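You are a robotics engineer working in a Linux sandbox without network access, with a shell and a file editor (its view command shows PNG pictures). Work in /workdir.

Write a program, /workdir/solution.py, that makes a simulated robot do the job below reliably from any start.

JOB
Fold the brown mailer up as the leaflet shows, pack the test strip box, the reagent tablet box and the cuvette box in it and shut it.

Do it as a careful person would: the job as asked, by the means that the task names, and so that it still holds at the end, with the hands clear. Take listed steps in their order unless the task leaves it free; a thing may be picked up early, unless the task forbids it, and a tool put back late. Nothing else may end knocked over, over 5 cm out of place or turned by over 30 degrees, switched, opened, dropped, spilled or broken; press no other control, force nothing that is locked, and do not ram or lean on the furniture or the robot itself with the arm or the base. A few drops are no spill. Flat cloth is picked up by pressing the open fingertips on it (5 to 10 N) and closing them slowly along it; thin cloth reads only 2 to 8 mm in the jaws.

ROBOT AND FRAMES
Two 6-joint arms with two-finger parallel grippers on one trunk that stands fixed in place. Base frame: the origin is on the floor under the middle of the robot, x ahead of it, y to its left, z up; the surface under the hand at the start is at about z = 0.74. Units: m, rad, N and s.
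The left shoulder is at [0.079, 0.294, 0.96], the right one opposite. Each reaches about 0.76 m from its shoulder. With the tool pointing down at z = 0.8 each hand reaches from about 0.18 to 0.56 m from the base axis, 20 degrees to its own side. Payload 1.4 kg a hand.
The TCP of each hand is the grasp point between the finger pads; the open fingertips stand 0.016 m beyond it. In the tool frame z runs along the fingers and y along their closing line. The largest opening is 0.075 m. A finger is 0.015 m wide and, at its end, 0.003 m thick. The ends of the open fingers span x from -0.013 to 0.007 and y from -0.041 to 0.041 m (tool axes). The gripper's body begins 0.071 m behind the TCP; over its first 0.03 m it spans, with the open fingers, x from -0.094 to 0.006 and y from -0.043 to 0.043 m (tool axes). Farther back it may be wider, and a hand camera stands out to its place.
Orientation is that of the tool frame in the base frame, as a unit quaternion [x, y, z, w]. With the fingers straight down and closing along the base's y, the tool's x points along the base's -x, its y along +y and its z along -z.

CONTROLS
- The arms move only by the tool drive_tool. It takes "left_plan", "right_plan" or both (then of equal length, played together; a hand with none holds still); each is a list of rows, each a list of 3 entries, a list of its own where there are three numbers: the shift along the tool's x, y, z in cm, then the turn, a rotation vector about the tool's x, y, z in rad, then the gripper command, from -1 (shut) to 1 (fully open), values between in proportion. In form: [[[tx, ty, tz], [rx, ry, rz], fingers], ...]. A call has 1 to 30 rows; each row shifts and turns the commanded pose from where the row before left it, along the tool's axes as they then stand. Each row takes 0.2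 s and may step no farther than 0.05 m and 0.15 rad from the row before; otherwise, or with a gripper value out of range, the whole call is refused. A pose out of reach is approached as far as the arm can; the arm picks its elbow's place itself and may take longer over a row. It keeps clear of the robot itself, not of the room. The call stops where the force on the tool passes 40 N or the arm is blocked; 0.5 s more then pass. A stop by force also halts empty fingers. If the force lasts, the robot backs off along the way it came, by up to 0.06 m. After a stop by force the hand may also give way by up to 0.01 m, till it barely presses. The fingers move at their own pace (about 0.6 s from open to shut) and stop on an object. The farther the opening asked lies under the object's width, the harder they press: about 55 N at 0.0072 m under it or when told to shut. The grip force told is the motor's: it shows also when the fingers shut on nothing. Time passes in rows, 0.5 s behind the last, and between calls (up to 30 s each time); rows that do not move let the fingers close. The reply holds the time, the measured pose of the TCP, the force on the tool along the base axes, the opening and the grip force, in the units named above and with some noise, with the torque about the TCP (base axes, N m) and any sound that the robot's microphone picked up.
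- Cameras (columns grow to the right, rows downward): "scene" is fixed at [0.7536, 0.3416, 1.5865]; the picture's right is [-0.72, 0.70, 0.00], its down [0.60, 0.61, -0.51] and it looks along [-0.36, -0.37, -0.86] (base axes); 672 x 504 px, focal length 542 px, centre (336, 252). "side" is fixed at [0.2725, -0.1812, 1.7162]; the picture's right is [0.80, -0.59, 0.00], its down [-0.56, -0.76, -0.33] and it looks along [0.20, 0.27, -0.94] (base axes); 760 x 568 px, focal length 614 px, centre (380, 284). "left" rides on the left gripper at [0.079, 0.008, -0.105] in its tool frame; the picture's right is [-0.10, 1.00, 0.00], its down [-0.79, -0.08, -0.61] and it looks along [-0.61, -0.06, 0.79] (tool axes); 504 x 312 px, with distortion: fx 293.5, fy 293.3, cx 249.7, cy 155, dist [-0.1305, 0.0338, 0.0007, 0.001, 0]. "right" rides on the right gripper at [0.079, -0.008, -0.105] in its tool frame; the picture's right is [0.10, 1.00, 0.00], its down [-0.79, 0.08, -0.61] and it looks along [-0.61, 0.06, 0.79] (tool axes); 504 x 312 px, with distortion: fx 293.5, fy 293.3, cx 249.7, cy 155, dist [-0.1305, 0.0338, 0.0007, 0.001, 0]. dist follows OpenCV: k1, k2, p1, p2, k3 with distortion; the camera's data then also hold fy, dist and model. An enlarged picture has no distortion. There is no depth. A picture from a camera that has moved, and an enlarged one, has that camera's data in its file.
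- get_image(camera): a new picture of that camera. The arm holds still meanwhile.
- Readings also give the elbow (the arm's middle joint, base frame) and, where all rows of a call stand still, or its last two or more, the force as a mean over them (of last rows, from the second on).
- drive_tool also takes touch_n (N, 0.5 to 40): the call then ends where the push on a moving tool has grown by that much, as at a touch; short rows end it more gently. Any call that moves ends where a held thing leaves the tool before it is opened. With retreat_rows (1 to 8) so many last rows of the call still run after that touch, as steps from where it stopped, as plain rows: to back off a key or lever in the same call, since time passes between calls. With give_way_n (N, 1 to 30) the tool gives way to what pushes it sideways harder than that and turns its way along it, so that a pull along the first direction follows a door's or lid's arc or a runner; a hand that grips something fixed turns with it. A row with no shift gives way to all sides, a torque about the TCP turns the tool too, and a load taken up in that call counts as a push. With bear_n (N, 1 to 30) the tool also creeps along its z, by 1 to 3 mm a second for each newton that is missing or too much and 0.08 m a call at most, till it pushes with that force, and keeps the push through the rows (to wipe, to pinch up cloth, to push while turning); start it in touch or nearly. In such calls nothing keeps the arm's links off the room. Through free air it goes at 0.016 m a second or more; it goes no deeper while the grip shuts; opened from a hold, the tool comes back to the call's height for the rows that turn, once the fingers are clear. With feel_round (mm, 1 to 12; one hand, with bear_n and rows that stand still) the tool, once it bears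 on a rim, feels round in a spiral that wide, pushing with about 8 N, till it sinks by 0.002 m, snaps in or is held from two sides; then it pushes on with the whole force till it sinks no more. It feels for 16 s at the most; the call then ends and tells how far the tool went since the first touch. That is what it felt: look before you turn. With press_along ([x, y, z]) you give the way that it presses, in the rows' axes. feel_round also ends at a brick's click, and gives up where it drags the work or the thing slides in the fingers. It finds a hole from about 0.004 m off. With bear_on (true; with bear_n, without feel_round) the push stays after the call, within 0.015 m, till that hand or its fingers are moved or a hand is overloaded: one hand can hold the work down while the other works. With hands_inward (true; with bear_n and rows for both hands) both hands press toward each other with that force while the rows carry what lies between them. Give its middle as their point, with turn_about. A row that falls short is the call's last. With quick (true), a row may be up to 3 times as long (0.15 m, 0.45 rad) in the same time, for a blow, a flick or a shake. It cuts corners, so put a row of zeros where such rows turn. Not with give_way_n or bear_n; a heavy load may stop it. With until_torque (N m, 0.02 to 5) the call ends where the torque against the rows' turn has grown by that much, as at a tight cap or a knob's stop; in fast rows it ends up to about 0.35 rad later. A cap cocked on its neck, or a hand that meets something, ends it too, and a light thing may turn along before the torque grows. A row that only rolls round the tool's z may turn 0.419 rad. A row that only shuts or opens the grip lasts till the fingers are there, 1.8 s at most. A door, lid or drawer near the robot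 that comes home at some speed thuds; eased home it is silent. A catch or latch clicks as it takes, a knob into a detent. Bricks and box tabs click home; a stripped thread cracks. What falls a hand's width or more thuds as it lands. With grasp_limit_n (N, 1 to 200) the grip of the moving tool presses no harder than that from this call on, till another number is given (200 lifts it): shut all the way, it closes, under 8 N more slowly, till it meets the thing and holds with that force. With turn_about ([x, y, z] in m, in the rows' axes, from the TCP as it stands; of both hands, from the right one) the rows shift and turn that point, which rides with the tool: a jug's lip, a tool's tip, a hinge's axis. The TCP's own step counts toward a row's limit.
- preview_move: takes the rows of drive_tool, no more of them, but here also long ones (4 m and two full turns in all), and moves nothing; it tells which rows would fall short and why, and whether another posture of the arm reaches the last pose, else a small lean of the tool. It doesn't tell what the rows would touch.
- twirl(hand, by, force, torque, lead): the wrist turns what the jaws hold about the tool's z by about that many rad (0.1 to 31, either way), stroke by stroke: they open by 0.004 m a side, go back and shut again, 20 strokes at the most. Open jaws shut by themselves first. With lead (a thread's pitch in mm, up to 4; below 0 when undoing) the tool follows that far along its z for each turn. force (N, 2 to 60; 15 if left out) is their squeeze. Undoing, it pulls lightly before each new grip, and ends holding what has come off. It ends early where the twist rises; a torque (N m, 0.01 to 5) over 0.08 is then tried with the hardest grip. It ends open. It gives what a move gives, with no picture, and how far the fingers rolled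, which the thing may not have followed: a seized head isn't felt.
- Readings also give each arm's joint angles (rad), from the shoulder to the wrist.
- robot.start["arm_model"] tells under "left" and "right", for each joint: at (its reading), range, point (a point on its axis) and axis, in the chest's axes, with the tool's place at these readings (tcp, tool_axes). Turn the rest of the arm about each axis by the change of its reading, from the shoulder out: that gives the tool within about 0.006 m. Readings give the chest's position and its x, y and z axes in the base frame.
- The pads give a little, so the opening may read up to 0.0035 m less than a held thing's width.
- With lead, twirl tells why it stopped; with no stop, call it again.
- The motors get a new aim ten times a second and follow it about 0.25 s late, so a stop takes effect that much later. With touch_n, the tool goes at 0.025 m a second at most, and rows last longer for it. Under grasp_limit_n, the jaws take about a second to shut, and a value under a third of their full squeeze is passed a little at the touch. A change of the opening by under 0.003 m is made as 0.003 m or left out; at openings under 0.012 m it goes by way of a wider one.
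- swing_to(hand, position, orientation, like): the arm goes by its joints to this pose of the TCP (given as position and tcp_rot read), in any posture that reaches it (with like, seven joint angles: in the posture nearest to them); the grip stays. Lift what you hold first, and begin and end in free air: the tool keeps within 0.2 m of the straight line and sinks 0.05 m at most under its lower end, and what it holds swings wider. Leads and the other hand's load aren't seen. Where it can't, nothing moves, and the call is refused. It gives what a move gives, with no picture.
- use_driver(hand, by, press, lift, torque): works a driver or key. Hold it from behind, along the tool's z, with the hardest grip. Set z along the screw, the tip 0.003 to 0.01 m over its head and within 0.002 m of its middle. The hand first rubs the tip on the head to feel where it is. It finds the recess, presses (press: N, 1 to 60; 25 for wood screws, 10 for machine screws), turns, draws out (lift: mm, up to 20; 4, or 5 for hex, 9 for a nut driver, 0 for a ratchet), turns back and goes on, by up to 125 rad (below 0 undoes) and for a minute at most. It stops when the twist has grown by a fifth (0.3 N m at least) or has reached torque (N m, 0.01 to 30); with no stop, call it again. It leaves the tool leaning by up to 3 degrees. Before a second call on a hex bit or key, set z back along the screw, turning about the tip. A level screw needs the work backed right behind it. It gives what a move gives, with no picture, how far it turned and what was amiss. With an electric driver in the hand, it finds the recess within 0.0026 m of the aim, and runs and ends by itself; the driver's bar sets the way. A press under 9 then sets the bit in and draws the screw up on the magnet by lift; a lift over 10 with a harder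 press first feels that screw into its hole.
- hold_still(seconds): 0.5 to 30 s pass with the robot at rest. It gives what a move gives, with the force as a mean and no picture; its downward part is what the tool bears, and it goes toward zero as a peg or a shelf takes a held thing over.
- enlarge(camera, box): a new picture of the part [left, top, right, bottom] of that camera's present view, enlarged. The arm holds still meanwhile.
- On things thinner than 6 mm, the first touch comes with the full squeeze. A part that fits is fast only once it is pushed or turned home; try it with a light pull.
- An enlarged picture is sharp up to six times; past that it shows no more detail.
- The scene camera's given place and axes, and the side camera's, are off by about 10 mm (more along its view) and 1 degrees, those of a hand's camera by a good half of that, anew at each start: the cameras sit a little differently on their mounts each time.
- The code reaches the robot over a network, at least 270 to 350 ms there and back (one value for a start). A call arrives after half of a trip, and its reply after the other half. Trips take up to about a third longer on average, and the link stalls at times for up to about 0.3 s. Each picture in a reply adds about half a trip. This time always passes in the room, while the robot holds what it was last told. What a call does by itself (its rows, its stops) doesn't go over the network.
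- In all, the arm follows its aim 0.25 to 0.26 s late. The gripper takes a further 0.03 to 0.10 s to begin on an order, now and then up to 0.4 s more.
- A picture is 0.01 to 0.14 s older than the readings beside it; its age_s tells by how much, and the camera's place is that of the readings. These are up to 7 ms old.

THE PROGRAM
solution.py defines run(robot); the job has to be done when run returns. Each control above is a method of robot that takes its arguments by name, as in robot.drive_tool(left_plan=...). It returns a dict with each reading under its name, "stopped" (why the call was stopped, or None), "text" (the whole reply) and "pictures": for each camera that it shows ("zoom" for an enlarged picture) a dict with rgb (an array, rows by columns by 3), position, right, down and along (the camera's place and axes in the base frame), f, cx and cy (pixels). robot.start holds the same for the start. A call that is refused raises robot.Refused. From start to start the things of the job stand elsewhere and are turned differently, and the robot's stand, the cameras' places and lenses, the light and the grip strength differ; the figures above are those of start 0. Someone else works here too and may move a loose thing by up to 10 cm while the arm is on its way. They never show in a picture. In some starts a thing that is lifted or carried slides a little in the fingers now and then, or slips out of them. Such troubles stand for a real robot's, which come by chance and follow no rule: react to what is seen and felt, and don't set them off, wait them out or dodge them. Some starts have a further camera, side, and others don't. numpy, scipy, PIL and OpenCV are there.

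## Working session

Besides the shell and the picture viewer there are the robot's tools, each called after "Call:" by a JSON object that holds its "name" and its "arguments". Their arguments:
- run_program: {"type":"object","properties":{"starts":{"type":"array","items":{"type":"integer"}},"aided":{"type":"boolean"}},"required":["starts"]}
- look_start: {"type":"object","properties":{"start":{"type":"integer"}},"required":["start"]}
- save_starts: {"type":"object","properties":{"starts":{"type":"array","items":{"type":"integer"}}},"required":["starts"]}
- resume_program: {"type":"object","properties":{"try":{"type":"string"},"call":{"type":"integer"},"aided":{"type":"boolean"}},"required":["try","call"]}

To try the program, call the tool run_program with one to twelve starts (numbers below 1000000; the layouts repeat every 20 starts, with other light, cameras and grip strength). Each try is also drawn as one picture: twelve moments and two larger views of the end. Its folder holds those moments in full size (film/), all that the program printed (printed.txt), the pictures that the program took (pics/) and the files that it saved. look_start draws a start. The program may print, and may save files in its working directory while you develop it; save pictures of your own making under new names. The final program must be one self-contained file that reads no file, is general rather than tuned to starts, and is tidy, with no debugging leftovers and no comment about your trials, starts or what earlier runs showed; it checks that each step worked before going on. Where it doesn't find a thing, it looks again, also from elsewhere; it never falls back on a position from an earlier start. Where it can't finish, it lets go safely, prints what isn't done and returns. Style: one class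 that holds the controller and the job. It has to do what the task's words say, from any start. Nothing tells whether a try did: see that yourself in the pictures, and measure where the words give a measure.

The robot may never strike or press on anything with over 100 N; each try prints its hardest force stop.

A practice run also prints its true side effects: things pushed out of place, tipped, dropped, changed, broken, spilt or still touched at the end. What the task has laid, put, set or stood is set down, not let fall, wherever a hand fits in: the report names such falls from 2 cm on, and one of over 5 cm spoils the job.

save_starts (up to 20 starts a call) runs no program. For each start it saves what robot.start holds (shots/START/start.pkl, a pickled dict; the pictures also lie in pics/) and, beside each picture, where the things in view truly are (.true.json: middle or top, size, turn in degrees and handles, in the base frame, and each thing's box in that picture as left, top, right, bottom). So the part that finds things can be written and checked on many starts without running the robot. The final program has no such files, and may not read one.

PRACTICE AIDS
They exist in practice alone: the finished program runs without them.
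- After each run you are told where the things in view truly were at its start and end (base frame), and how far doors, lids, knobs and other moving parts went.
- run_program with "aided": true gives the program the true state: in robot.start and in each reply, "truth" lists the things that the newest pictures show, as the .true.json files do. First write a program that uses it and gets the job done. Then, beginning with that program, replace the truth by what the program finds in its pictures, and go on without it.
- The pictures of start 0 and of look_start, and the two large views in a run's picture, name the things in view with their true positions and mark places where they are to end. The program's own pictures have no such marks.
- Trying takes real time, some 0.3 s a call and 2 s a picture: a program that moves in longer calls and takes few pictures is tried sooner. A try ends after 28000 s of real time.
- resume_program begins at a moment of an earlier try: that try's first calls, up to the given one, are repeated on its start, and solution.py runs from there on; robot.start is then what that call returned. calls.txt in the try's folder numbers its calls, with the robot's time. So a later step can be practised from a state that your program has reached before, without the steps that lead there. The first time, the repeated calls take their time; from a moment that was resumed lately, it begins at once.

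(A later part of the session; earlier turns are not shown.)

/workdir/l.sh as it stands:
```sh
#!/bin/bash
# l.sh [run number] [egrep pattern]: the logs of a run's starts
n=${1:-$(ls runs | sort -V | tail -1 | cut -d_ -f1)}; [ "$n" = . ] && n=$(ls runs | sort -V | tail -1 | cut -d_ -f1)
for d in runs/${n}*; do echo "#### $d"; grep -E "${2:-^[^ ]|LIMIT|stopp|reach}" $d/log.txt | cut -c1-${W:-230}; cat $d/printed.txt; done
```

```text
truly, at the end (base frame, m): brown mailer middle [0.395, 0.014, 0.741], turned -92.0 degrees; test strip box middle [0.4, 0.07, 0.751], turned 87.0 degrees; reagent tablet box middle [0.4, 0.015, 0.752], turned -93.0 degrees; cuvette box middle [0.396, -0.041, 0.751], turned 87.0 degrees; brown mailer left wall top middle [0.398, 0.11, 0.803], turned to 81.8 degrees (shut 90.0, open 0.0); brown mailer right wall top middle [0.391, -0.081, 0.803], turned to 80.5 degrees (shut 90.0, open 0.0); brown mailer left front ear middle [0.367, 0.111, 0.771], turned to 89.5 degrees (shut 90.0, open 0.0); brown mailer left outer wall middle [0.398, 0.113, 0.772], turned to 89.6 degrees (shut 90.0, open 0.0); brown mailer right front ear middle [0.361, -0.08, 0.771], turned to 89.5 degrees (shut 90.0, open 0.0); brown mailer right outer wall middle [0.391, -0.084, 0.772], turned to 89.6 degrees (shut 90.0, open 0.0); brown mailer left inner wall middle [0.398, 0.106, 0.773], turned to 97.4 degrees (shut 90.0, open 0.0); brown mailer left lid wing middle [0.398, 0.1, 0.779], turned to 93.9 degrees (shut 90.0, open 0.0); brown mailer right lid wing middle [0.392, -0.073, 0.779], turned to 89.0 degrees (shut 90.0, open 0.0); brown mailer right inner wall middle [0.392, -0.077, 0.774], turned to 98.7 degrees (shut 90.0, open 0.0); brown mailer left back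 ear middle [0.428, 0.108, 0.77], turned to 89.5 degrees (shut 90.0, open 0.0); brown mailer right back ear middle [0.421, -0.082, 0.77], turned to 89.5 degrees (shut 90.0, open 0.0)
truly, parts that move: brown mailer right front ear turns from 90 (shut) to 0 (open) degrees: -0 at the start, -23.2 to 153.7 on the way, 89.5 at the end; brown mailer front wall turns from 90 (shut) to 0 (open) degrees: 0 at the start, 0 to 144.8 on the way, 89.1 at the end; brown mailer right outer wall turns from 90 (shut) to 0 (open) degrees: -0 at the start, -0.1 to 90.4 on the way, 89.6 at the end; brown mailer right wall top turns from 90 (shut) to 0 (open) degrees: 0 at the start, 0 to 98.1 on the way, 80.5 at the end; brown mailer right inner wall turns from 90 (shut) to 0 (open) degrees: 0 at the start, 0 to 109.8 on the way, 98.7 at the end; brown mailer left inner wall turns from 90 (shut) to 0 (open) degrees: 0 at the start, -0.5 to 109.5 on the way, 97.4 at the end; brown mailer right back ear turns from 90 (shut) to 0 (open) degrees: 0 at the start, -27.9 to 142.5 on the way, 89.5 at the end; brown mailer back wall turns from 90 (shut) to 0 (open) degrees: -0 at the start, -0 to 148.3 on the way, 91.2 at the end

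start 67: the program ran to its end; ended at 1004 s after 531 calls; force stops 0; side effects: none; picture: runs/079_start67/film.png
truly, at the start (base frame, m): brown mailer middle [0.445, 0.055, 0.741], turned -111.0 degrees; test strip box middle [0.586, 0.351, 0.748], turned 70.0 degrees; brown mailer inside top [0.449, 0.054, 0.743], turned -111.0 degrees; reagent tablet box middle [0.633, 0.243, 0.749], turned 114.0 degrees; cuvette box middle [0.578, -0.21, 0.748], turned -144.0 degrees; brown mailer right front ear middle [0.325, -0.027, 0.741], turned to -0.0 degrees (shut 90.0, open 0.0); brown mailer right wall top middle [0.388, -0.097, 0.741], turned to 0.0 degrees (shut 90.0, open 0.0); brown mailer right inner wall middle [0.376, -0.128, 0.741], turned to 0.0 degrees (shut 90.0, open 0.0); brown mailer right outer wall middle [0.4, -0.066, 0.741], turned to -0.0 degrees (shut 90.0, open 0.0); brown mailer front wall middle [0.366, 0.085, 0.741], turned to 0.0 degrees (shut 90.0, open 0.0); brown mailer right back ear middle [0.481, -0.085, 0.741], turned to 0.0 degrees (shut 90.0, open 0.0); brown mailer back wall middle [0.524, 0.025, 0.741], turned to -0.0 degrees (shut 90.0, open 0.0); brown mailer left front ear middle [0.409, 0.196, 0.741], turned to -0.0 degrees (shut 90.0, open 0.0); brown mailer right lid wing middle [0.563, -0.106, 0.741], turned to 0.0 degrees (shut 90.0, open 0.0); brown mailer left outer wall middle [0.491, 0.176, 0.741], turned to -0.0 degrees (shut 90.0, open 0.0); brown mailer lid middle [0.602, -0.004, 0.741], turned to -0.0 degrees (shut 90.0, open 0.0)
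truly, at the end (base frame, m): brown mailer middle [0.394, 0.009, 0.741], turned -91.0 degrees; test strip box middle [0.399, 0.066, 0.751], turned 88.0 degrees; brown mailer inside top [0.398, 0.009, 0.743], turned -91.0 degrees; reagent tablet box middle [0.4, 0.01, 0.752], turned 88.0 degrees; cuvette box middle [0.391, -0.046, 0.751], turned -91.0 degrees; brown mailer left wall top middle [0.396, 0.105, 0.803], turned to 81.6 degrees (shut 90.0, open 0.0); brown mailer right wall top middle [0.393, -0.086, 0.803], turned to 80.7 degrees (shut 90.0, open 0.0); brown mailer left front ear middle [0.365, 0.105, 0.771], turned to 89.5 degrees (shut 90.0, open 0.0); brown mailer left outer wall middle [0.396, 0.108, 0.772], turned to 89.6 degrees (shut 90.0, open 0.0); brown mailer right front ear middle [0.362, -0.085, 0.771], turned to 89.5 degrees (shut 90.0, open 0.0); brown mailer right outer wall middle [0.393, -0.089, 0.772], turned to 89.6 degrees (shut 90.0, open 0.0); brown mailer left inner wall middle [0.396, 0.101, 0.774], turned to 97.7 degrees (shut 90.0, open 0.0); brown mailer left lid wing middle [0.396, 0.094, 0.779], turned to 95.3 degrees (shut 90.0, open 0.0); brown mailer right inner wall middle [0.393, -0.082, 0.774], turned to 98.5 degrees (shut 90.0, open 0.0); brown mailer right lid wing middle [0.393, -0.076, 0.779], turned to 92.8 degrees (shut 90.0, open 0.0); brown mailer left back ear middle [0.425, 0.104, 0.77], turned to 89.5 degrees (shut 90.0, open 0.0)
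truly, parts that move: brown mailer right front ear turns from 90 (shut) to 0 (open) degrees: -0 at the start, -26.6 to 153.4 on the way, 89.5 at the end; brown mailer right wall top turns from 90 (shut) to 0 (open) degrees: 0 at the start, 0 to 98 on the way, 80.7 at the end; brown mailer right inner wall turns from 90 (shut) to 0 (open) degrees: 0 at the start, 0 to 107 on the way, 98.5 at the end; brown mailer right outer wall turns from 90 (shut) to 0 (open) degrees: -0 at the start, -0.1 to 90.4 on the way, 89.6 at the end; brown mailer front wall turns from 90 (shut) to 0 (open) degrees: 0 at the start, 0 to 146 on the way, 89.1 at the end; brown mailer right back ear turns from 90 (shut) to 0 (open) degrees: 0 at the start, -27.8 to 149 on the way, 89.5 at the end; brown mailer back wall turns from 90 (shut) to 0 (open) degrees: -0 at the start, -0 to 148.1 on the way, 91.2 at the end; brown mailer left front ear turns from 90 (shut) to 0 (open) degrees: -0 at the start, -26.6 to 154.7 on the way, 89.5 at the end

start 70: the program ran to its end; ended at 433 s after 236 calls; force stops 0; side effects: none; picture: runs/079_start70/film.png
truly, at the start (base frame, m): brown mailer middle [0.353, 0.018, 0.741], turned -55.0 degrees; test strip box middle [0.402, 0.495, 0.748], turned 142.0 degrees; brown mailer inside top [0.356, 0.02, 0.743], turned -55.0 degrees; reagent tablet box middle [0.535, 0.368, 0.749], turned -17.0 degrees; cuvette box middle [0.565, -0.22, 0.748], turned -134.0 degrees; brown mailer front wall middle [0.284, -0.03, 0.741], turned to 0.0 degrees (shut 90.0, open 0.0); brown mailer right front ear middle [0.352, -0.127, 0.741], turned to -0.0 degrees (shut 90.0, open 0.0); brown mailer left front ear middle [0.217, 0.068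, 0.741], turned to -0.0 degrees (shut 90.0, open 0.0); brown mailer right outer wall middle [0.426, -0.088, 0.741], turned to -0.0 degrees (shut 90.0, open 0.0); brown mailer left outer wall middle [0.279, 0.124, 0.741], turned to -0.0 degrees (shut 90.0, open 0.0); brown mailer right wall top middle [0.446, -0.116, 0.741], turned to 0.0 degrees (shut 90.0, open 0.0); brown mailer left wall top middle [0.26, 0.152, 0.741], turned to 0.0 degrees (shut 90.0, open 0.0); brown mailer left inner wall middle [0.241, 0.179, 0.741], turned to 0.0 degrees (shut 90.0, open 0.0); brown mailer back wall middle [0.422, 0.066, 0.741], turned to -0.0 degrees (shut 90.0, open 0.0); brown mailer left back ear middle [0.354, 0.163, 0.741], turned to 0.0 degrees (shut 90.0, open 0.0); brown mailer right inner wall middle [0.465, -0.143, 0.741], turned to 0.0 degrees (shut 90.0, open 0.0)
truly, at the end (base frame, m): brown mailer middle [0.387, -0.005, 0.741], turned -93.0 degrees; test strip box middle [0.402, 0.495, 0.748], turned 142.0 degrees; brown mailer inside top [0.391, -0.005, 0.743], turned -93.0 degrees; reagent tablet box middle [0.484, 0.431, 0.749], turned -90.0 degrees; cuvette box middle [0.388, -0.435, 0.748], turned -84.0 degrees; brown mailer left inner wall middle [0.397, 0.191, 0.742], turned to -0.0 degrees (shut 90.0, open 0.0); brown mailer left wall top middle [0.396, 0.157, 0.742], turned to 0.6 degrees (shut 90.0, open 0.0); brown mailer right inner wall middle [0.377, -0.201, 0.742], turned to -0.0 degrees (shut 90.0, open 0.0); brown mailer right wall top middle [0.379, -0.168, 0.742], turned to 0.2 degrees (shut 90.0, open 0.0); brown mailer left front ear middle [0.312, 0.117, 0.75], turned to 0.1 degrees (shut 90.0, open 0.0); brown mailer left outer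 wall middle [0.394, 0.124, 0.742], turned to 0.1 degrees (shut 90.0, open 0.0); brown mailer right front ear middle [0.3, -0.12, 0.75], turned to 0.1 degrees (shut 90.0, open 0.0); brown mailer right outer wall middle [0.381, -0.134, 0.742], turned to 0.0 degrees (shut 90.0, open 0.0); brown mailer left back ear middle [0.468, 0.109, 0.762], turned to -0.0 degrees (shut 90.0, open 0.0); brown mailer right back ear middle [0.456, -0.128, 0.762], turned to 0.0 degrees (shut 90.0, open 0.0); brown mailer left lid wing middle [0.525, 0.097, 0.824], turned to 10.8 degrees (shut 90.0, open 0.0)
truly, parts that move: brown mailer front wall turns from 90 (shut) to 0 (open) degrees: 0 at the start, 0 to 36.6 on the way, 16.8 at the end; brown mailer right front ear turns from 90 (shut) to 0 (open) degrees: -0 at the start, -0 to 0.1 on the way, 0.1 at the end; brown mailer left front ear turns from 90 (shut) to 0 (open) degrees: -0 at the start, -0 to 0.7 on the way, 0.1 at the end; brown mailer right outer wall turns from 90 (shut) to 0 (open) degrees: -0 at the start, -0 to 0.1 on the way, 0 at the end; brown mailer left outer wall turns from 90 (shut) to 0 (open) degrees: -0 at the start, -0 to 0.1 on the way, 0.1 at the end; brown mailer right wall top turns from 90 (shut) to 0 (open) degrees: 0 at the start, 0 to 0.3 on the way, 0.2 at the end; brown mailer left wall top turns from 90 (shut) to 0 (open) degrees: 0 at the start, 0 to 0.6 on the way, 0.6 at the end; brown mailer left inner wall turns from 90 (shut) to 0 (open) degrees: 0 at the start, 0 to 0 on the way, -0 at the end

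start 73: the program ran to its end; ended at 1030 s after 555 calls; force stops 0; side effects: none; picture: runs/079_start73/film.png
truly, at the start (base frame, m): brown mailer middle [0.336, 0.113, 0.741], turned -90.0 degrees; test strip box middle [0.413, 0.35, 0.748], turned -130.0 degrees; brown mailer inside top [0.34, 0.113, 0.743], turned -90.0 degrees; reagent tablet box middle [0.529, 0.331, 0.749], turned -122.0 degrees; cuvette box middle [0.541, -0.074, 0.748], turned 86.0 degrees; brown mailer left front ear middle [0.254, 0.233, 0.741], turned to -0.0 degrees (shut 90.0, open 0.0); brown mailer left wall top middle [0.337, 0.276, 0.741], turned to 0.0 degrees (shut 90.0, open 0.0); brown mailer left inner wall middle [0.337, 0.309, 0.741], turned to 0.0 degrees (shut 90.0, open 0.0); brown mailer left outer wall middle [0.337, 0.242, 0.741], turned to -0.0 degrees (shut 90.0, open 0.0); brown mailer right front ear middle [0.252, -0.005, 0.741], turned to -0.0 degrees (shut 90.0, open 0.0); brown mailer right outer wall middle [0.335, -0.016, 0.741], turned to -0.0 degrees (shut 90.0, open 0.0); brown mailer right wall top middle [0.335, -0.05, 0.741], turned to 0.0 degrees (shut 90.0, open 0.0); brown mailer right inner wall middle [0.335, -0.083, 0.741], turned to 0.0 degrees (shut 90.0, open 0.0); brown mailer left back ear middle [0.42, 0.231, 0.741], turned to 0.0 degrees (shut 90.0, open 0.0); brown mailer front wall middle [0.252, 0.114, 0.741], turned to -0.0 degrees (shut 90.0, open 0.0); brown mailer right back ear middle [0.418, -0.006, 0.741], turned to 0.0 degrees (shut 90.0, open 0.0)
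truly, at the end (base frame, m): brown mailer middle [0.382, 0.009, 0.741], turned -91.0 degrees; test strip box middle [0.387, 0.065, 0.751], turned -93.0 degrees; reagent tablet box middle [0.385, 0.011, 0.752], turned -92.0 degrees; cuvette box middle [0.379, -0.045, 0.751], turned 88.0 degrees; brown mailer right wall top middle [0.38, -0.086, 0.803], turned to 81.0 degrees (shut 90.0, open 0.0); brown mailer left wall top middle [0.385, 0.104, 0.803], turned to 81.0 degrees (shut 90.0, open 0.0); brown mailer right front ear middle [0.349, -0.085, 0.771], turned to 89.5 degrees (shut 90.0, open 0.0); brown mailer left front ear middle [0.354, 0.105, 0.771], turned to 89.5 degrees (shut 90.0, open 0.0); brown mailer right outer wall middle [0.38, -0.089, 0.772], turned to 89.6 degrees (shut 90.0, open 0.0); brown mailer left outer wall middle [0.385, 0.108, 0.772], turned to 89.6 degrees (shut 90.0, open 0.0); brown mailer left inner wall middle [0.384, 0.1, 0.774], turned to 98.2 degrees (shut 90.0, open 0.0); brown mailer right lid wing middle [0.381, -0.078, 0.778], turned to 90.4 degrees (shut 90.0, open 0.0); brown mailer left lid wing middle [0.385, 0.095, 0.778], turned to 92.2 degrees (shut 90.0, open 0.0); brown mailer right back ear middle [0.409, -0.087, 0.77], turned to 89.5 degrees (shut 90.0, open 0.0); brown mailer left back ear middle [0.414, 0.103, 0.77], turned to 89.5 degrees (shut 90.0, open 0.0); brown mailer lid middle [0.382, 0.009, 0.8], turned to 91.3 degrees (shut 90.0, open 0.0)
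truly, parts that move: brown mailer left front ear turns from 90 (shut) to 0 (open) degrees: -0 at the start, -27.9 to 152.7 on the way, 89.5 at the end; brown mailer left wall top turns from 90 (shut) to 0 (open) degrees: 0 at the start, 0 to 98 on the way, 81 at the end; brown mailer left inner wall turns from 90 (shut) to 0 (open) degrees: 0 at the start, 0 to 108.8 on the way, 98.2 at the end; brown mailer left outer wall turns from 90 (shut) to 0 (open) degrees: -0 at the start, -0.1 to 90.4 on the way, 89.6 at the end; brown mailer right front ear turns from 90 (shut) to 0 (open) degrees: -0 at the start, -27.9 to 149.9 on the way, 89.5 at the end; brown mailer right outer wall turns from 90 (shut) to 0 (open) degrees: -0 at the start, -0.1 to 90.4 on the way, 89.6 at the end; brown mailer right wall top turns from 90 (shut) to 0 (open) degrees: 0 at the start, 0 to 98.3 on the way, 81 at the end; brown mailer right inner wall turns from 90 (shut) to 0 (open) degrees: 0 at the start, 0 to 109.7 on the way, 98.3 at the end

start 79: the program ran to its end; ended at 1164 s after 623 calls; force stops 0; side effects: none; picture: runs/079_start79/film.png
truly, at the start (base frame, m): brown mailer middle [0.284, -0.008, 0.741], turned -101.0 degrees; test strip box middle [0.465, 0.225, 0.748], turned 109.0 degrees; brown mailer inside top [0.288, -0.008, 0.743], turned -101.0 degrees; reagent tablet box middle [0.216, 0.263, 0.749], turned -5.0 degrees; cuvette box middle [0.356, -0.413, 0.748], turned -119.0 degrees; brown mailer right back ear middle [0.342, -0.14, 0.741], turned to 0.0 degrees (shut 90.0, open 0.0); brown mailer right outer wall middle [0.259, -0.134, 0.741], turned to -0.0 degrees (shut 90.0, open 0.0); brown mailer right wall top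 middle [0.252, -0.167, 0.741], turned to 0.0 degrees (shut 90.0, open 0.0); brown mailer back wall middle [0.367, -0.024, 0.741], turned to -0.0 degrees (shut 90.0, open 0.0); brown mailer left wall top middle [0.316, 0.152, 0.741], turned to 0.0 degrees (shut 90.0, open 0.0); brown mailer left outer wall middle [0.31, 0.119, 0.741], turned to -0.0 degrees (shut 90.0, open 0.0); brown mailer right inner wall middle [0.246, -0.2, 0.741], turned to 0.0 degrees (shut 90.0, open 0.0); brown mailer left inner wall middle [0.323, 0.185, 0.741], turned to 0.0 degrees (shut 90.0, open 0.0); brown mailer right lid wing middle [0.427, -0.148, 0.741], turned to 0.0 degrees (shut 90.0, open 0.0); brown mailer left front ear middle [0.226, 0.125, 0.741], turned to -0.0 degrees (shut 90.0, open 0.0); brown mailer right front ear middle [0.179, -0.108, 0.741], turned to -0.0 degrees (shut 90.0, open 0.0)
truly, at the end (base frame, m): brown mailer middle [0.386, 0.011, 0.741], turned -93.0 degrees; test strip box middle [0.394, 0.065, 0.751], turned 85.0 degrees; reagent tablet box middle [0.391, 0.01, 0.752], turned -94.0 degrees; cuvette box middle [0.387, -0.047, 0.751], turned -95.0 degrees; brown mailer left wall top middle [0.391, 0.106, 0.803], turned to 80.8 degrees (shut 90.0, open 0.0); brown mailer right wall top middle [0.381, -0.084, 0.803], turned to 80.3 degrees (shut 90.0, open 0.0); brown mailer left front ear middle [0.361, 0.107, 0.771], turned to 89.5 degrees (shut 90.0, open 0.0); brown mailer right front ear middle [0.351, -0.083, 0.771], turned to 89.5 degrees (shut 90.0, open 0.0); brown mailer left outer wall middle [0.392, 0.109, 0.772], turned to 89.6 degrees (shut 90.0, open 0.0); brown mailer right outer wall middle [0.381, -0.088, 0.772], turned to 89.6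 degrees (shut 90.0, open 0.0); brown mailer left inner wall middle [0.391, 0.102, 0.774], turned to 98.4 degrees (shut 90.0, open 0.0); brown mailer left lid wing middle [0.392, 0.097, 0.779], turned to 91.4 degrees (shut 90.0, open 0.0); brown mailer right inner wall middle [0.382, -0.081, 0.774], turned to 98.9 degrees (shut 90.0, open 0.0); brown mailer right lid wing middle [0.382, -0.077, 0.779], turned to 89.0 degrees (shut 90.0, open 0.0); brown mailer left back ear middle [0.421, 0.104, 0.77], turned to 89.5 degrees (shut 90.0, open 0.0); brown mailer right back ear middle [0.411, -0.086, 0.77], turned to 89.5 degrees (shut 90.0, open 0.0)
truly, parts that move: brown mailer right back ear turns from 90 (shut) to 0 (open) degrees: 0 at the start, -25 to 149.1 on the way, 89.5 at the end; brown mailer right outer wall turns from 90 (shut) to 0 (open) degrees: -0 at the start, -0.1 to 90.4 on the way, 89.6 at the end; brown mailer right wall top turns from 90 (shut) to 0 (open) degrees: 0 at the start, 0 to 98.1 on the way, 80.3 at the end; brown mailer back wall turns from 90 (shut) to 0 (open) degrees: -0 at the start, -0 to 146.9 on the way, 91.2 at the end; brown mailer left wall top turns from 90 (shut) to 0 (open) degrees: 0 at the start, 0 to 98.4 on the way, 80.8 at the end; brown mailer left outer wall turns from 90 (shut) to 0 (open) degrees: -0 at the start, -0 to 90.4 on the way, 89.6 at the end; brown mailer right inner wall turns from 90 (shut) to 0 (open) degrees: 0 at the start, 0 to 107.1 on the way, 98.9 at the end; brown mailer left inner wall turns from 90 (shut) to 0 (open) degrees: 0 at the start, 0 to 109 on the way, 98.4 at the end

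start 69: the program ran to its end; ended at 1037 s after 545 calls; force stops 0; side effects: none; picture: runs/079_start69/film.png
truly, at the start (base frame, m): brown mailer middle [0.273, 0.02, 0.741], turned -97.0 degrees; test strip box middle [0.279, 0.321, 0.748], turned -31.0 degrees; brown mailer inside top [0.277, 0.02, 0.743], turned -97.0 degrees; reagent tablet box middle [0.435, 0.203, 0.749], turned -56.0 degrees; cuvette box middle [0.478, -0.273, 0.748], turned -140.0 degrees; brown mailer left inner wall middle [0.297, 0.215, 0.741], turned to 0.0 degrees (shut 90.0, open 0.0); brown mailer left wall top middle [0.293, 0.182, 0.741], turned to 0.0 degrees (shut 90.0, open 0.0); brown mailer left back ear middle [0.37, 0.128, 0.741], turned to 0.0 degrees (shut 90.0, open 0.0); brown mailer left outer wall middle [0.289, 0.148, 0.741], turned to -0.0 degrees (shut 90.0, open 0.0); brown mailer left lid wing middle [0.453, 0.108, 0.741], turned to 0.0 degrees (shut 90.0, open 0.0); brown mailer left front ear middle [0.205, 0.148, 0.741], turned to -0.0 degrees (shut 90.0, open 0.0); brown mailer right outer wall middle [0.257, -0.108, 0.741], turned to -0.0 degrees (shut 90.0, open 0.0); brown mailer right wall top middle [0.253, -0.142, 0.741], turned to 0.0 degrees (shut 90.0, open 0.0); brown mailer right front ear middle [0.176, -0.088, 0.741], turned to -0.0 degrees (shut 90.0, open 0.0); brown mailer right inner wall middle [0.249, -0.175, 0.741], turned to 0.0 degrees (shut 90.0, open 0.0); brown mailer right back ear middle [0.341, -0.108, 0.741], turned to 0.0 degrees (shut 90.0, open 0.0)
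truly, at the end (base frame, m): brown mailer middle [0.397, -0.001, 0.741], turned -92.0 degrees; test strip box middle [0.406, 0.055, 0.751], turned -93.0 degrees; brown mailer inside top [0.401, -0.002, 0.743], turned -92.0 degrees; reagent tablet box middle [0.403, -0.001, 0.752], turned -94.0 degrees; cuvette box middle [0.396, -0.056, 0.751], turned -92.0 degrees; brown mailer left wall top middle [0.401, 0.094, 0.803], turned to 81.0 degrees (shut 90.0, open 0.0); brown mailer right wall top middle [0.393, -0.097, 0.803], turned to 80.5 degrees (shut 90.0, open 0.0); brown mailer left front ear middle [0.37, 0.095, 0.771], turned to 89.5 degrees (shut 90.0, open 0.0); brown mailer right front ear middle [0.363, -0.095, 0.771], turned to 89.5 degrees (shut 90.0, open 0.0); brown mailer left outer wall middle [0.401, 0.097, 0.772], turned to 89.6 degrees (shut 90.0, open 0.0); brown mailer right outer wall middle [0.393, -0.1, 0.772], turned to 89.6 degrees (shut 90.0, open 0.0); brown mailer left inner wall middle [0.4, 0.09, 0.774], turned to 98.3 degrees (shut 90.0, open 0.0); brown mailer left lid wing middle [0.401, 0.085, 0.779], turned to 91.6 degrees (shut 90.0, open 0.0); brown mailer right inner wall middle [0.393, -0.093, 0.774], turned to 98.7 degrees (shut 90.0, open 0.0); brown mailer right lid wing middle [0.394, -0.088, 0.779], turned to 89.6 degrees (shut 90.0, open 0.0); brown mailer left back ear middle [0.43, 0.093, 0.77], turned to 89.5 degrees (shut 90.0, open 0.0)
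truly, parts that move: brown mailer left inner wall turns from 90 (shut) to 0 (open) degrees: 0 at the start, 0 to 109.2 on the way, 98.3 at the end; brown mailer left wall top turns from 90 (shut) to 0 (open) degrees: 0 at the start, 0 to 95.5 on the way, 81 at the end; brown mailer left back ear turns from 90 (shut) to 0 (open) degrees: 0 at the start, -11 to 140.8 on the way, 89.5 at the end; brown mailer left outer wall turns from 90 (shut) to 0 (open) degrees: -0 at the start, -0 to 90.4 on the way, 89.6 at the end; brown mailer left lid wing turns from 90 (shut) to 0 (open) degrees: 0 at the start, 0 to 156.2 on the way, 91.6 at the end; brown mailer left front ear turns from 90 (shut) to 0 (open) degrees: -0 at the start, -27.3 to 150.9 on the way, 89.5 at the end; brown mailer right outer wall turns from 90 (shut) to 0 (open) degrees: -0 at the start, -0.1 to 90.4 on the way, 89.6 at the end; brown mailer right wall top turns from 90 (shut) to 0 (open) degrees: 0 at the start, 0 to 98.1 on the way, 80.5 at the end

start 52: the program ran to its end; ended at 1000 s after 547 calls; force stops 0; side effects: none; picture: runs/079_start52/film.png
truly, at the start (base frame, m): brown mailer middle [0.344, -0.037, 0.741], turned -81.0 degrees; test strip box middle [0.371, 0.296, 0.748], turned 109.0 degrees; brown mailer inside top [0.348, -0.037, 0.743], turned -81.0 degrees; reagent tablet box middle [0.458, 0.351, 0.749], turned -21.0 degrees; cuvette box middle [0.601, -0.268, 0.748], turned 114.0 degrees; brown mailer front wall middle [0.261, -0.05, 0.741], turned to 0.0 degrees (shut 90.0, open 0.0); brown mailer left inner wall middle [0.315, 0.156, 0.741], turned to 0.0 degrees (shut 90.0, open 0.0); brown mailer right front ear middle [0.28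, -0.167, 0.741], turned to -0.0 degrees (shut 90.0, open 0.0); brown mailer left wall top middle [0.32, 0.124, 0.741], turned to 0.0 degrees (shut 90.0, open 0.0); brown mailer left outer wall middle [0.325, 0.09, 0.741], turned to -0.0 degrees (shut 90.0, open 0.0); brown mailer left front ear middle [0.244, 0.067, 0.741], turned to -0.0 degrees (shut 90.0, open 0.0); brown mailer right outer wall middle [0.364, -0.165, 0.741], turned to -0.0 degrees (shut 90.0, open 0.0); brown mailer right wall top middle [0.369, -0.198, 0.741], turned to 0.0 degrees (shut 90.0, open 0.0); brown mailer left back ear middle [0.409, 0.092, 0.741], turned to 0.0 degrees (shut 90.0, open 0.0); brown mailer back wall middle [0.428, -0.025, 0.741], turned to -0.0 degrees (shut 90.0, open 0.0); brown mailer right inner wall middle [0.374, -0.231, 0.741], turned to 0.0 degrees (shut 90.0, open 0.0)
truly, at the end (base frame, m): brown mailer middle [0.375, 0.004, 0.741], turned -91.0 degrees; brown mailer inside top [0.379, 0.004, 0.743], turned -91.0 degrees; reagent tablet box middle [0.38, 0.007, 0.752], turned -90.0 degrees; cuvette box middle [0.373, -0.051, 0.751], turned 89.0 degrees; brown mailer right wall top middle [0.373, -0.092, 0.803], turned to 80.3 degrees (shut 90.0, open 0.0); brown mailer left wall top middle [0.377, 0.099, 0.803], turned to 80.7 degrees (shut 90.0, open 0.0); brown mailer right front ear middle [0.342, -0.091, 0.771], turned to 89.5 degrees (shut 90.0, open 0.0); brown mailer right outer wall middle [0.373, -0.095, 0.772], turned to 89.6 degrees (shut 90.0, open 0.0); brown mailer left front ear middle [0.346, 0.099, 0.771], turned to 89.5 degrees (shut 90.0, open 0.0); brown mailer left outer wall middle [0.377, 0.102, 0.772], turned to 89.6 degrees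 (shut 90.0, open 0.0); brown mailer right inner wall middle [0.373, -0.088, 0.774], turned to 99.0 degrees (shut 90.0, open 0.0); brown mailer right lid wing middle [0.374, -0.083, 0.778], turned to 89.9 degrees (shut 90.0, open 0.0); brown mailer left inner wall middle [0.376, 0.095, 0.774], turned to 98.6 degrees (shut 90.0, open 0.0); brown mailer left lid wing middle [0.377, 0.089, 0.778], turned to 93.3 degrees (shut 90.0, open 0.0); brown mailer left back ear middle [0.406, 0.098, 0.77], turned to 89.5 degrees (shut 90.0, open 0.0); brown mailer lid middle [0.375, 0.004, 0.8], turned to 91.3 degrees (shut 90.0, open 0.0)
truly, parts that move: brown mailer front wall turns from 90 (shut) to 0 (open) degrees: 0 at the start, 0 to 147 on the way, 89.2 at the end; brown mailer left inner wall turns from 90 (shut) to 0 (open) degrees: 0 at the start, 0 to 110.1 on the way, 98.6 at the end; brown mailer right front ear turns from 90 (shut) to 0 (open) degrees: -0 at the start, -27.9 to 151.5 on the way, 89.5 at the end; brown mailer left wall top turns from 90 (shut) to 0 (open) degrees: 0 at the start, 0 to 98 on the way, 80.7 at the end; brown mailer left outer wall turns from 90 (shut) to 0 (open) degrees: -0 at the start, -0.1 to 90.4 on the way, 89.6 at the end; brown mailer left front ear turns from 90 (shut) to 0 (open) degrees: -0 at the start, -27.9 to 152.5 on the way, 89.5 at the end; brown mailer right outer wall turns from 90 (shut) to 0 (open) degrees: -0 at the start, -0.1 to 90.4 on the way, 89.6 at the end; brown mailer right wall top turns from 90 (shut) to 0 (open) degrees: 0 at the start, 0 to 98 on the way, 80.3 at the end
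```

```bash
cd /workdir; ls; W=150 ./l.sh 079 '^(X|E|== end)'
```

```text
__pycache__
boxds.py
build.sh
cal1.py
cal2.py
cal3.py
cal4.py
cal5.py
cal6.py
dev.py
dr.py
exp.py
g.py
geo.py
k.py
l.sh
l2.sh
lib0.py
log.sh
montage.py
mos.py
mos2.py
off.py
old
p1_geom.py
p2_vision.py
p3_ctrl.py
p4_job.py
pics
pr.py
reach.py
rect.py
rect2.py
rep.py
ro.py
runs
sh.py
shots
show.sh
solution.py
st.py
start0
t.py
t1.py
t2.py
t3.py
t4.py
t5.py
top.py
v
vis.py
#### runs/079_start52
== end: call 547 t 1000 real 1973
E test strip box [  4.1  56.4 178.8] 0.751 0
E reagent tablet box [5.5 2.4 0.8] 0.752 0
E cuvette box [  0.  -55.8 179.8] 0.751 0
#### runs/079_start62
X estimate failed
X estimate failed
X FAILED prise the front wall up Interrupted('the mailer is not where it was')
#### runs/079_start66
== end: call 562 t 1062 real 2105
E test strip box [  3.2  56.3 179. ] 0.751 0
E reagent tablet box [ 5.5  1.3 -1. ] 0.752 0
E cuvette box [  3.7 -54.8 179. ] 0.751 0
#### runs/079_start67
== end: call 531 t 1003 real 2033
E test strip box [  3.3  56.6 179.3] 0.751 0
E reagent tablet box [  5.2   0.6 179.3] 0.752 0
E cuvette box [ -2.8 -55.5   0.3] 0.751 0
#### runs/079_start69
== end: call 545 t 1036 real 2086
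E test strip box [ 6.8 54.4 -0.8] 0.751 0
E reagent tablet box [ 5.6 -1.7 -1.8] 0.752 0
E cuvette box [  0.2 -56.9   0.2] 0.751 0
#### runs/079_start70
X FAILED fold the front wall Trouble('it did not take')
#### runs/079_start73
X let_go Slipped('stopped in row 7 (left hand): the held thing left the tool; the commanded pose is now the measured one')
== end: call 555 t 1030 real 2029
E test strip box [ 2.6 56.4 -1.9] 0.751 0
E reagent tablet box [ 2.1  2.4 -0.9] 0.752 0
E cuvette box [ -2.5 -53.7 179.1] 0.751 0
#### runs/079_start74
X let_go Interrupted('stopped in row 2 (right hand): the force on the tool passed its limit at 40 N (the readings are from after the stop); the comman
== end: call 538 t 1000 real 2083
E test strip box [ 3.8 55.5 -1.1] 0.751 0
E reagent tablet box [  6.7   0.6 179.9] 0.752 0
E cuvette box [  0.7 -56.7 179.9] 0.751 0
#### runs/079_start76
X let_go Interrupted('the test strip box was missed')
== end: call 608 t 1116 real 2193
E test strip box [   7.7   51.  -173.5] 0.751 0
E reagent tablet box [10.  -4.1  7.5] 0.752 0
E cuvette box [  7.2 -63.   11.5] 0.751 0
#### runs/079_start77
X let_go Interrupted('the test strip box was missed')
== end: call 541 t 1006 real 1979
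E test strip box [ 7.1 57.8 -1. ] 0.751 0
E reagent tablet box [5.  1.8 0. ] 0.752 0
E cuvette box [ -0.2 -56.2 176. ] 0.751 0
#### runs/079_start78
X let_go Interrupted('the test strip box was missed')
== end: call 540 t 1015 real 2039
E test strip box [ 4.3 56.6  0.1] 0.751 0
E reagent tablet box [ 4.8  0.6 -0.9] 0.752 0
E cuvette box [  0.3 -54.4   0.1] 0.751 0
#### runs/079_start79
X let_go Slipped('stopped in row 1 (left hand): the held thing left the tool; the commanded pose is now the measured one')
X let_go Slipped('stopped in row 1 (left hand): the held thing left the tool; the commanded pose is now the measured one')
X let_go Interrupted('the front wall slipped from the finger')
== end: call 623 t 1164 real 2285
E test strip box [  4.3  55.4 177.7] 0.751 0
E reagent tablet box [ 4.4  0.3 -1.3] 0.752 0
E cuvette box [  3.7 -56.8  -2.3] 0.751 0
```

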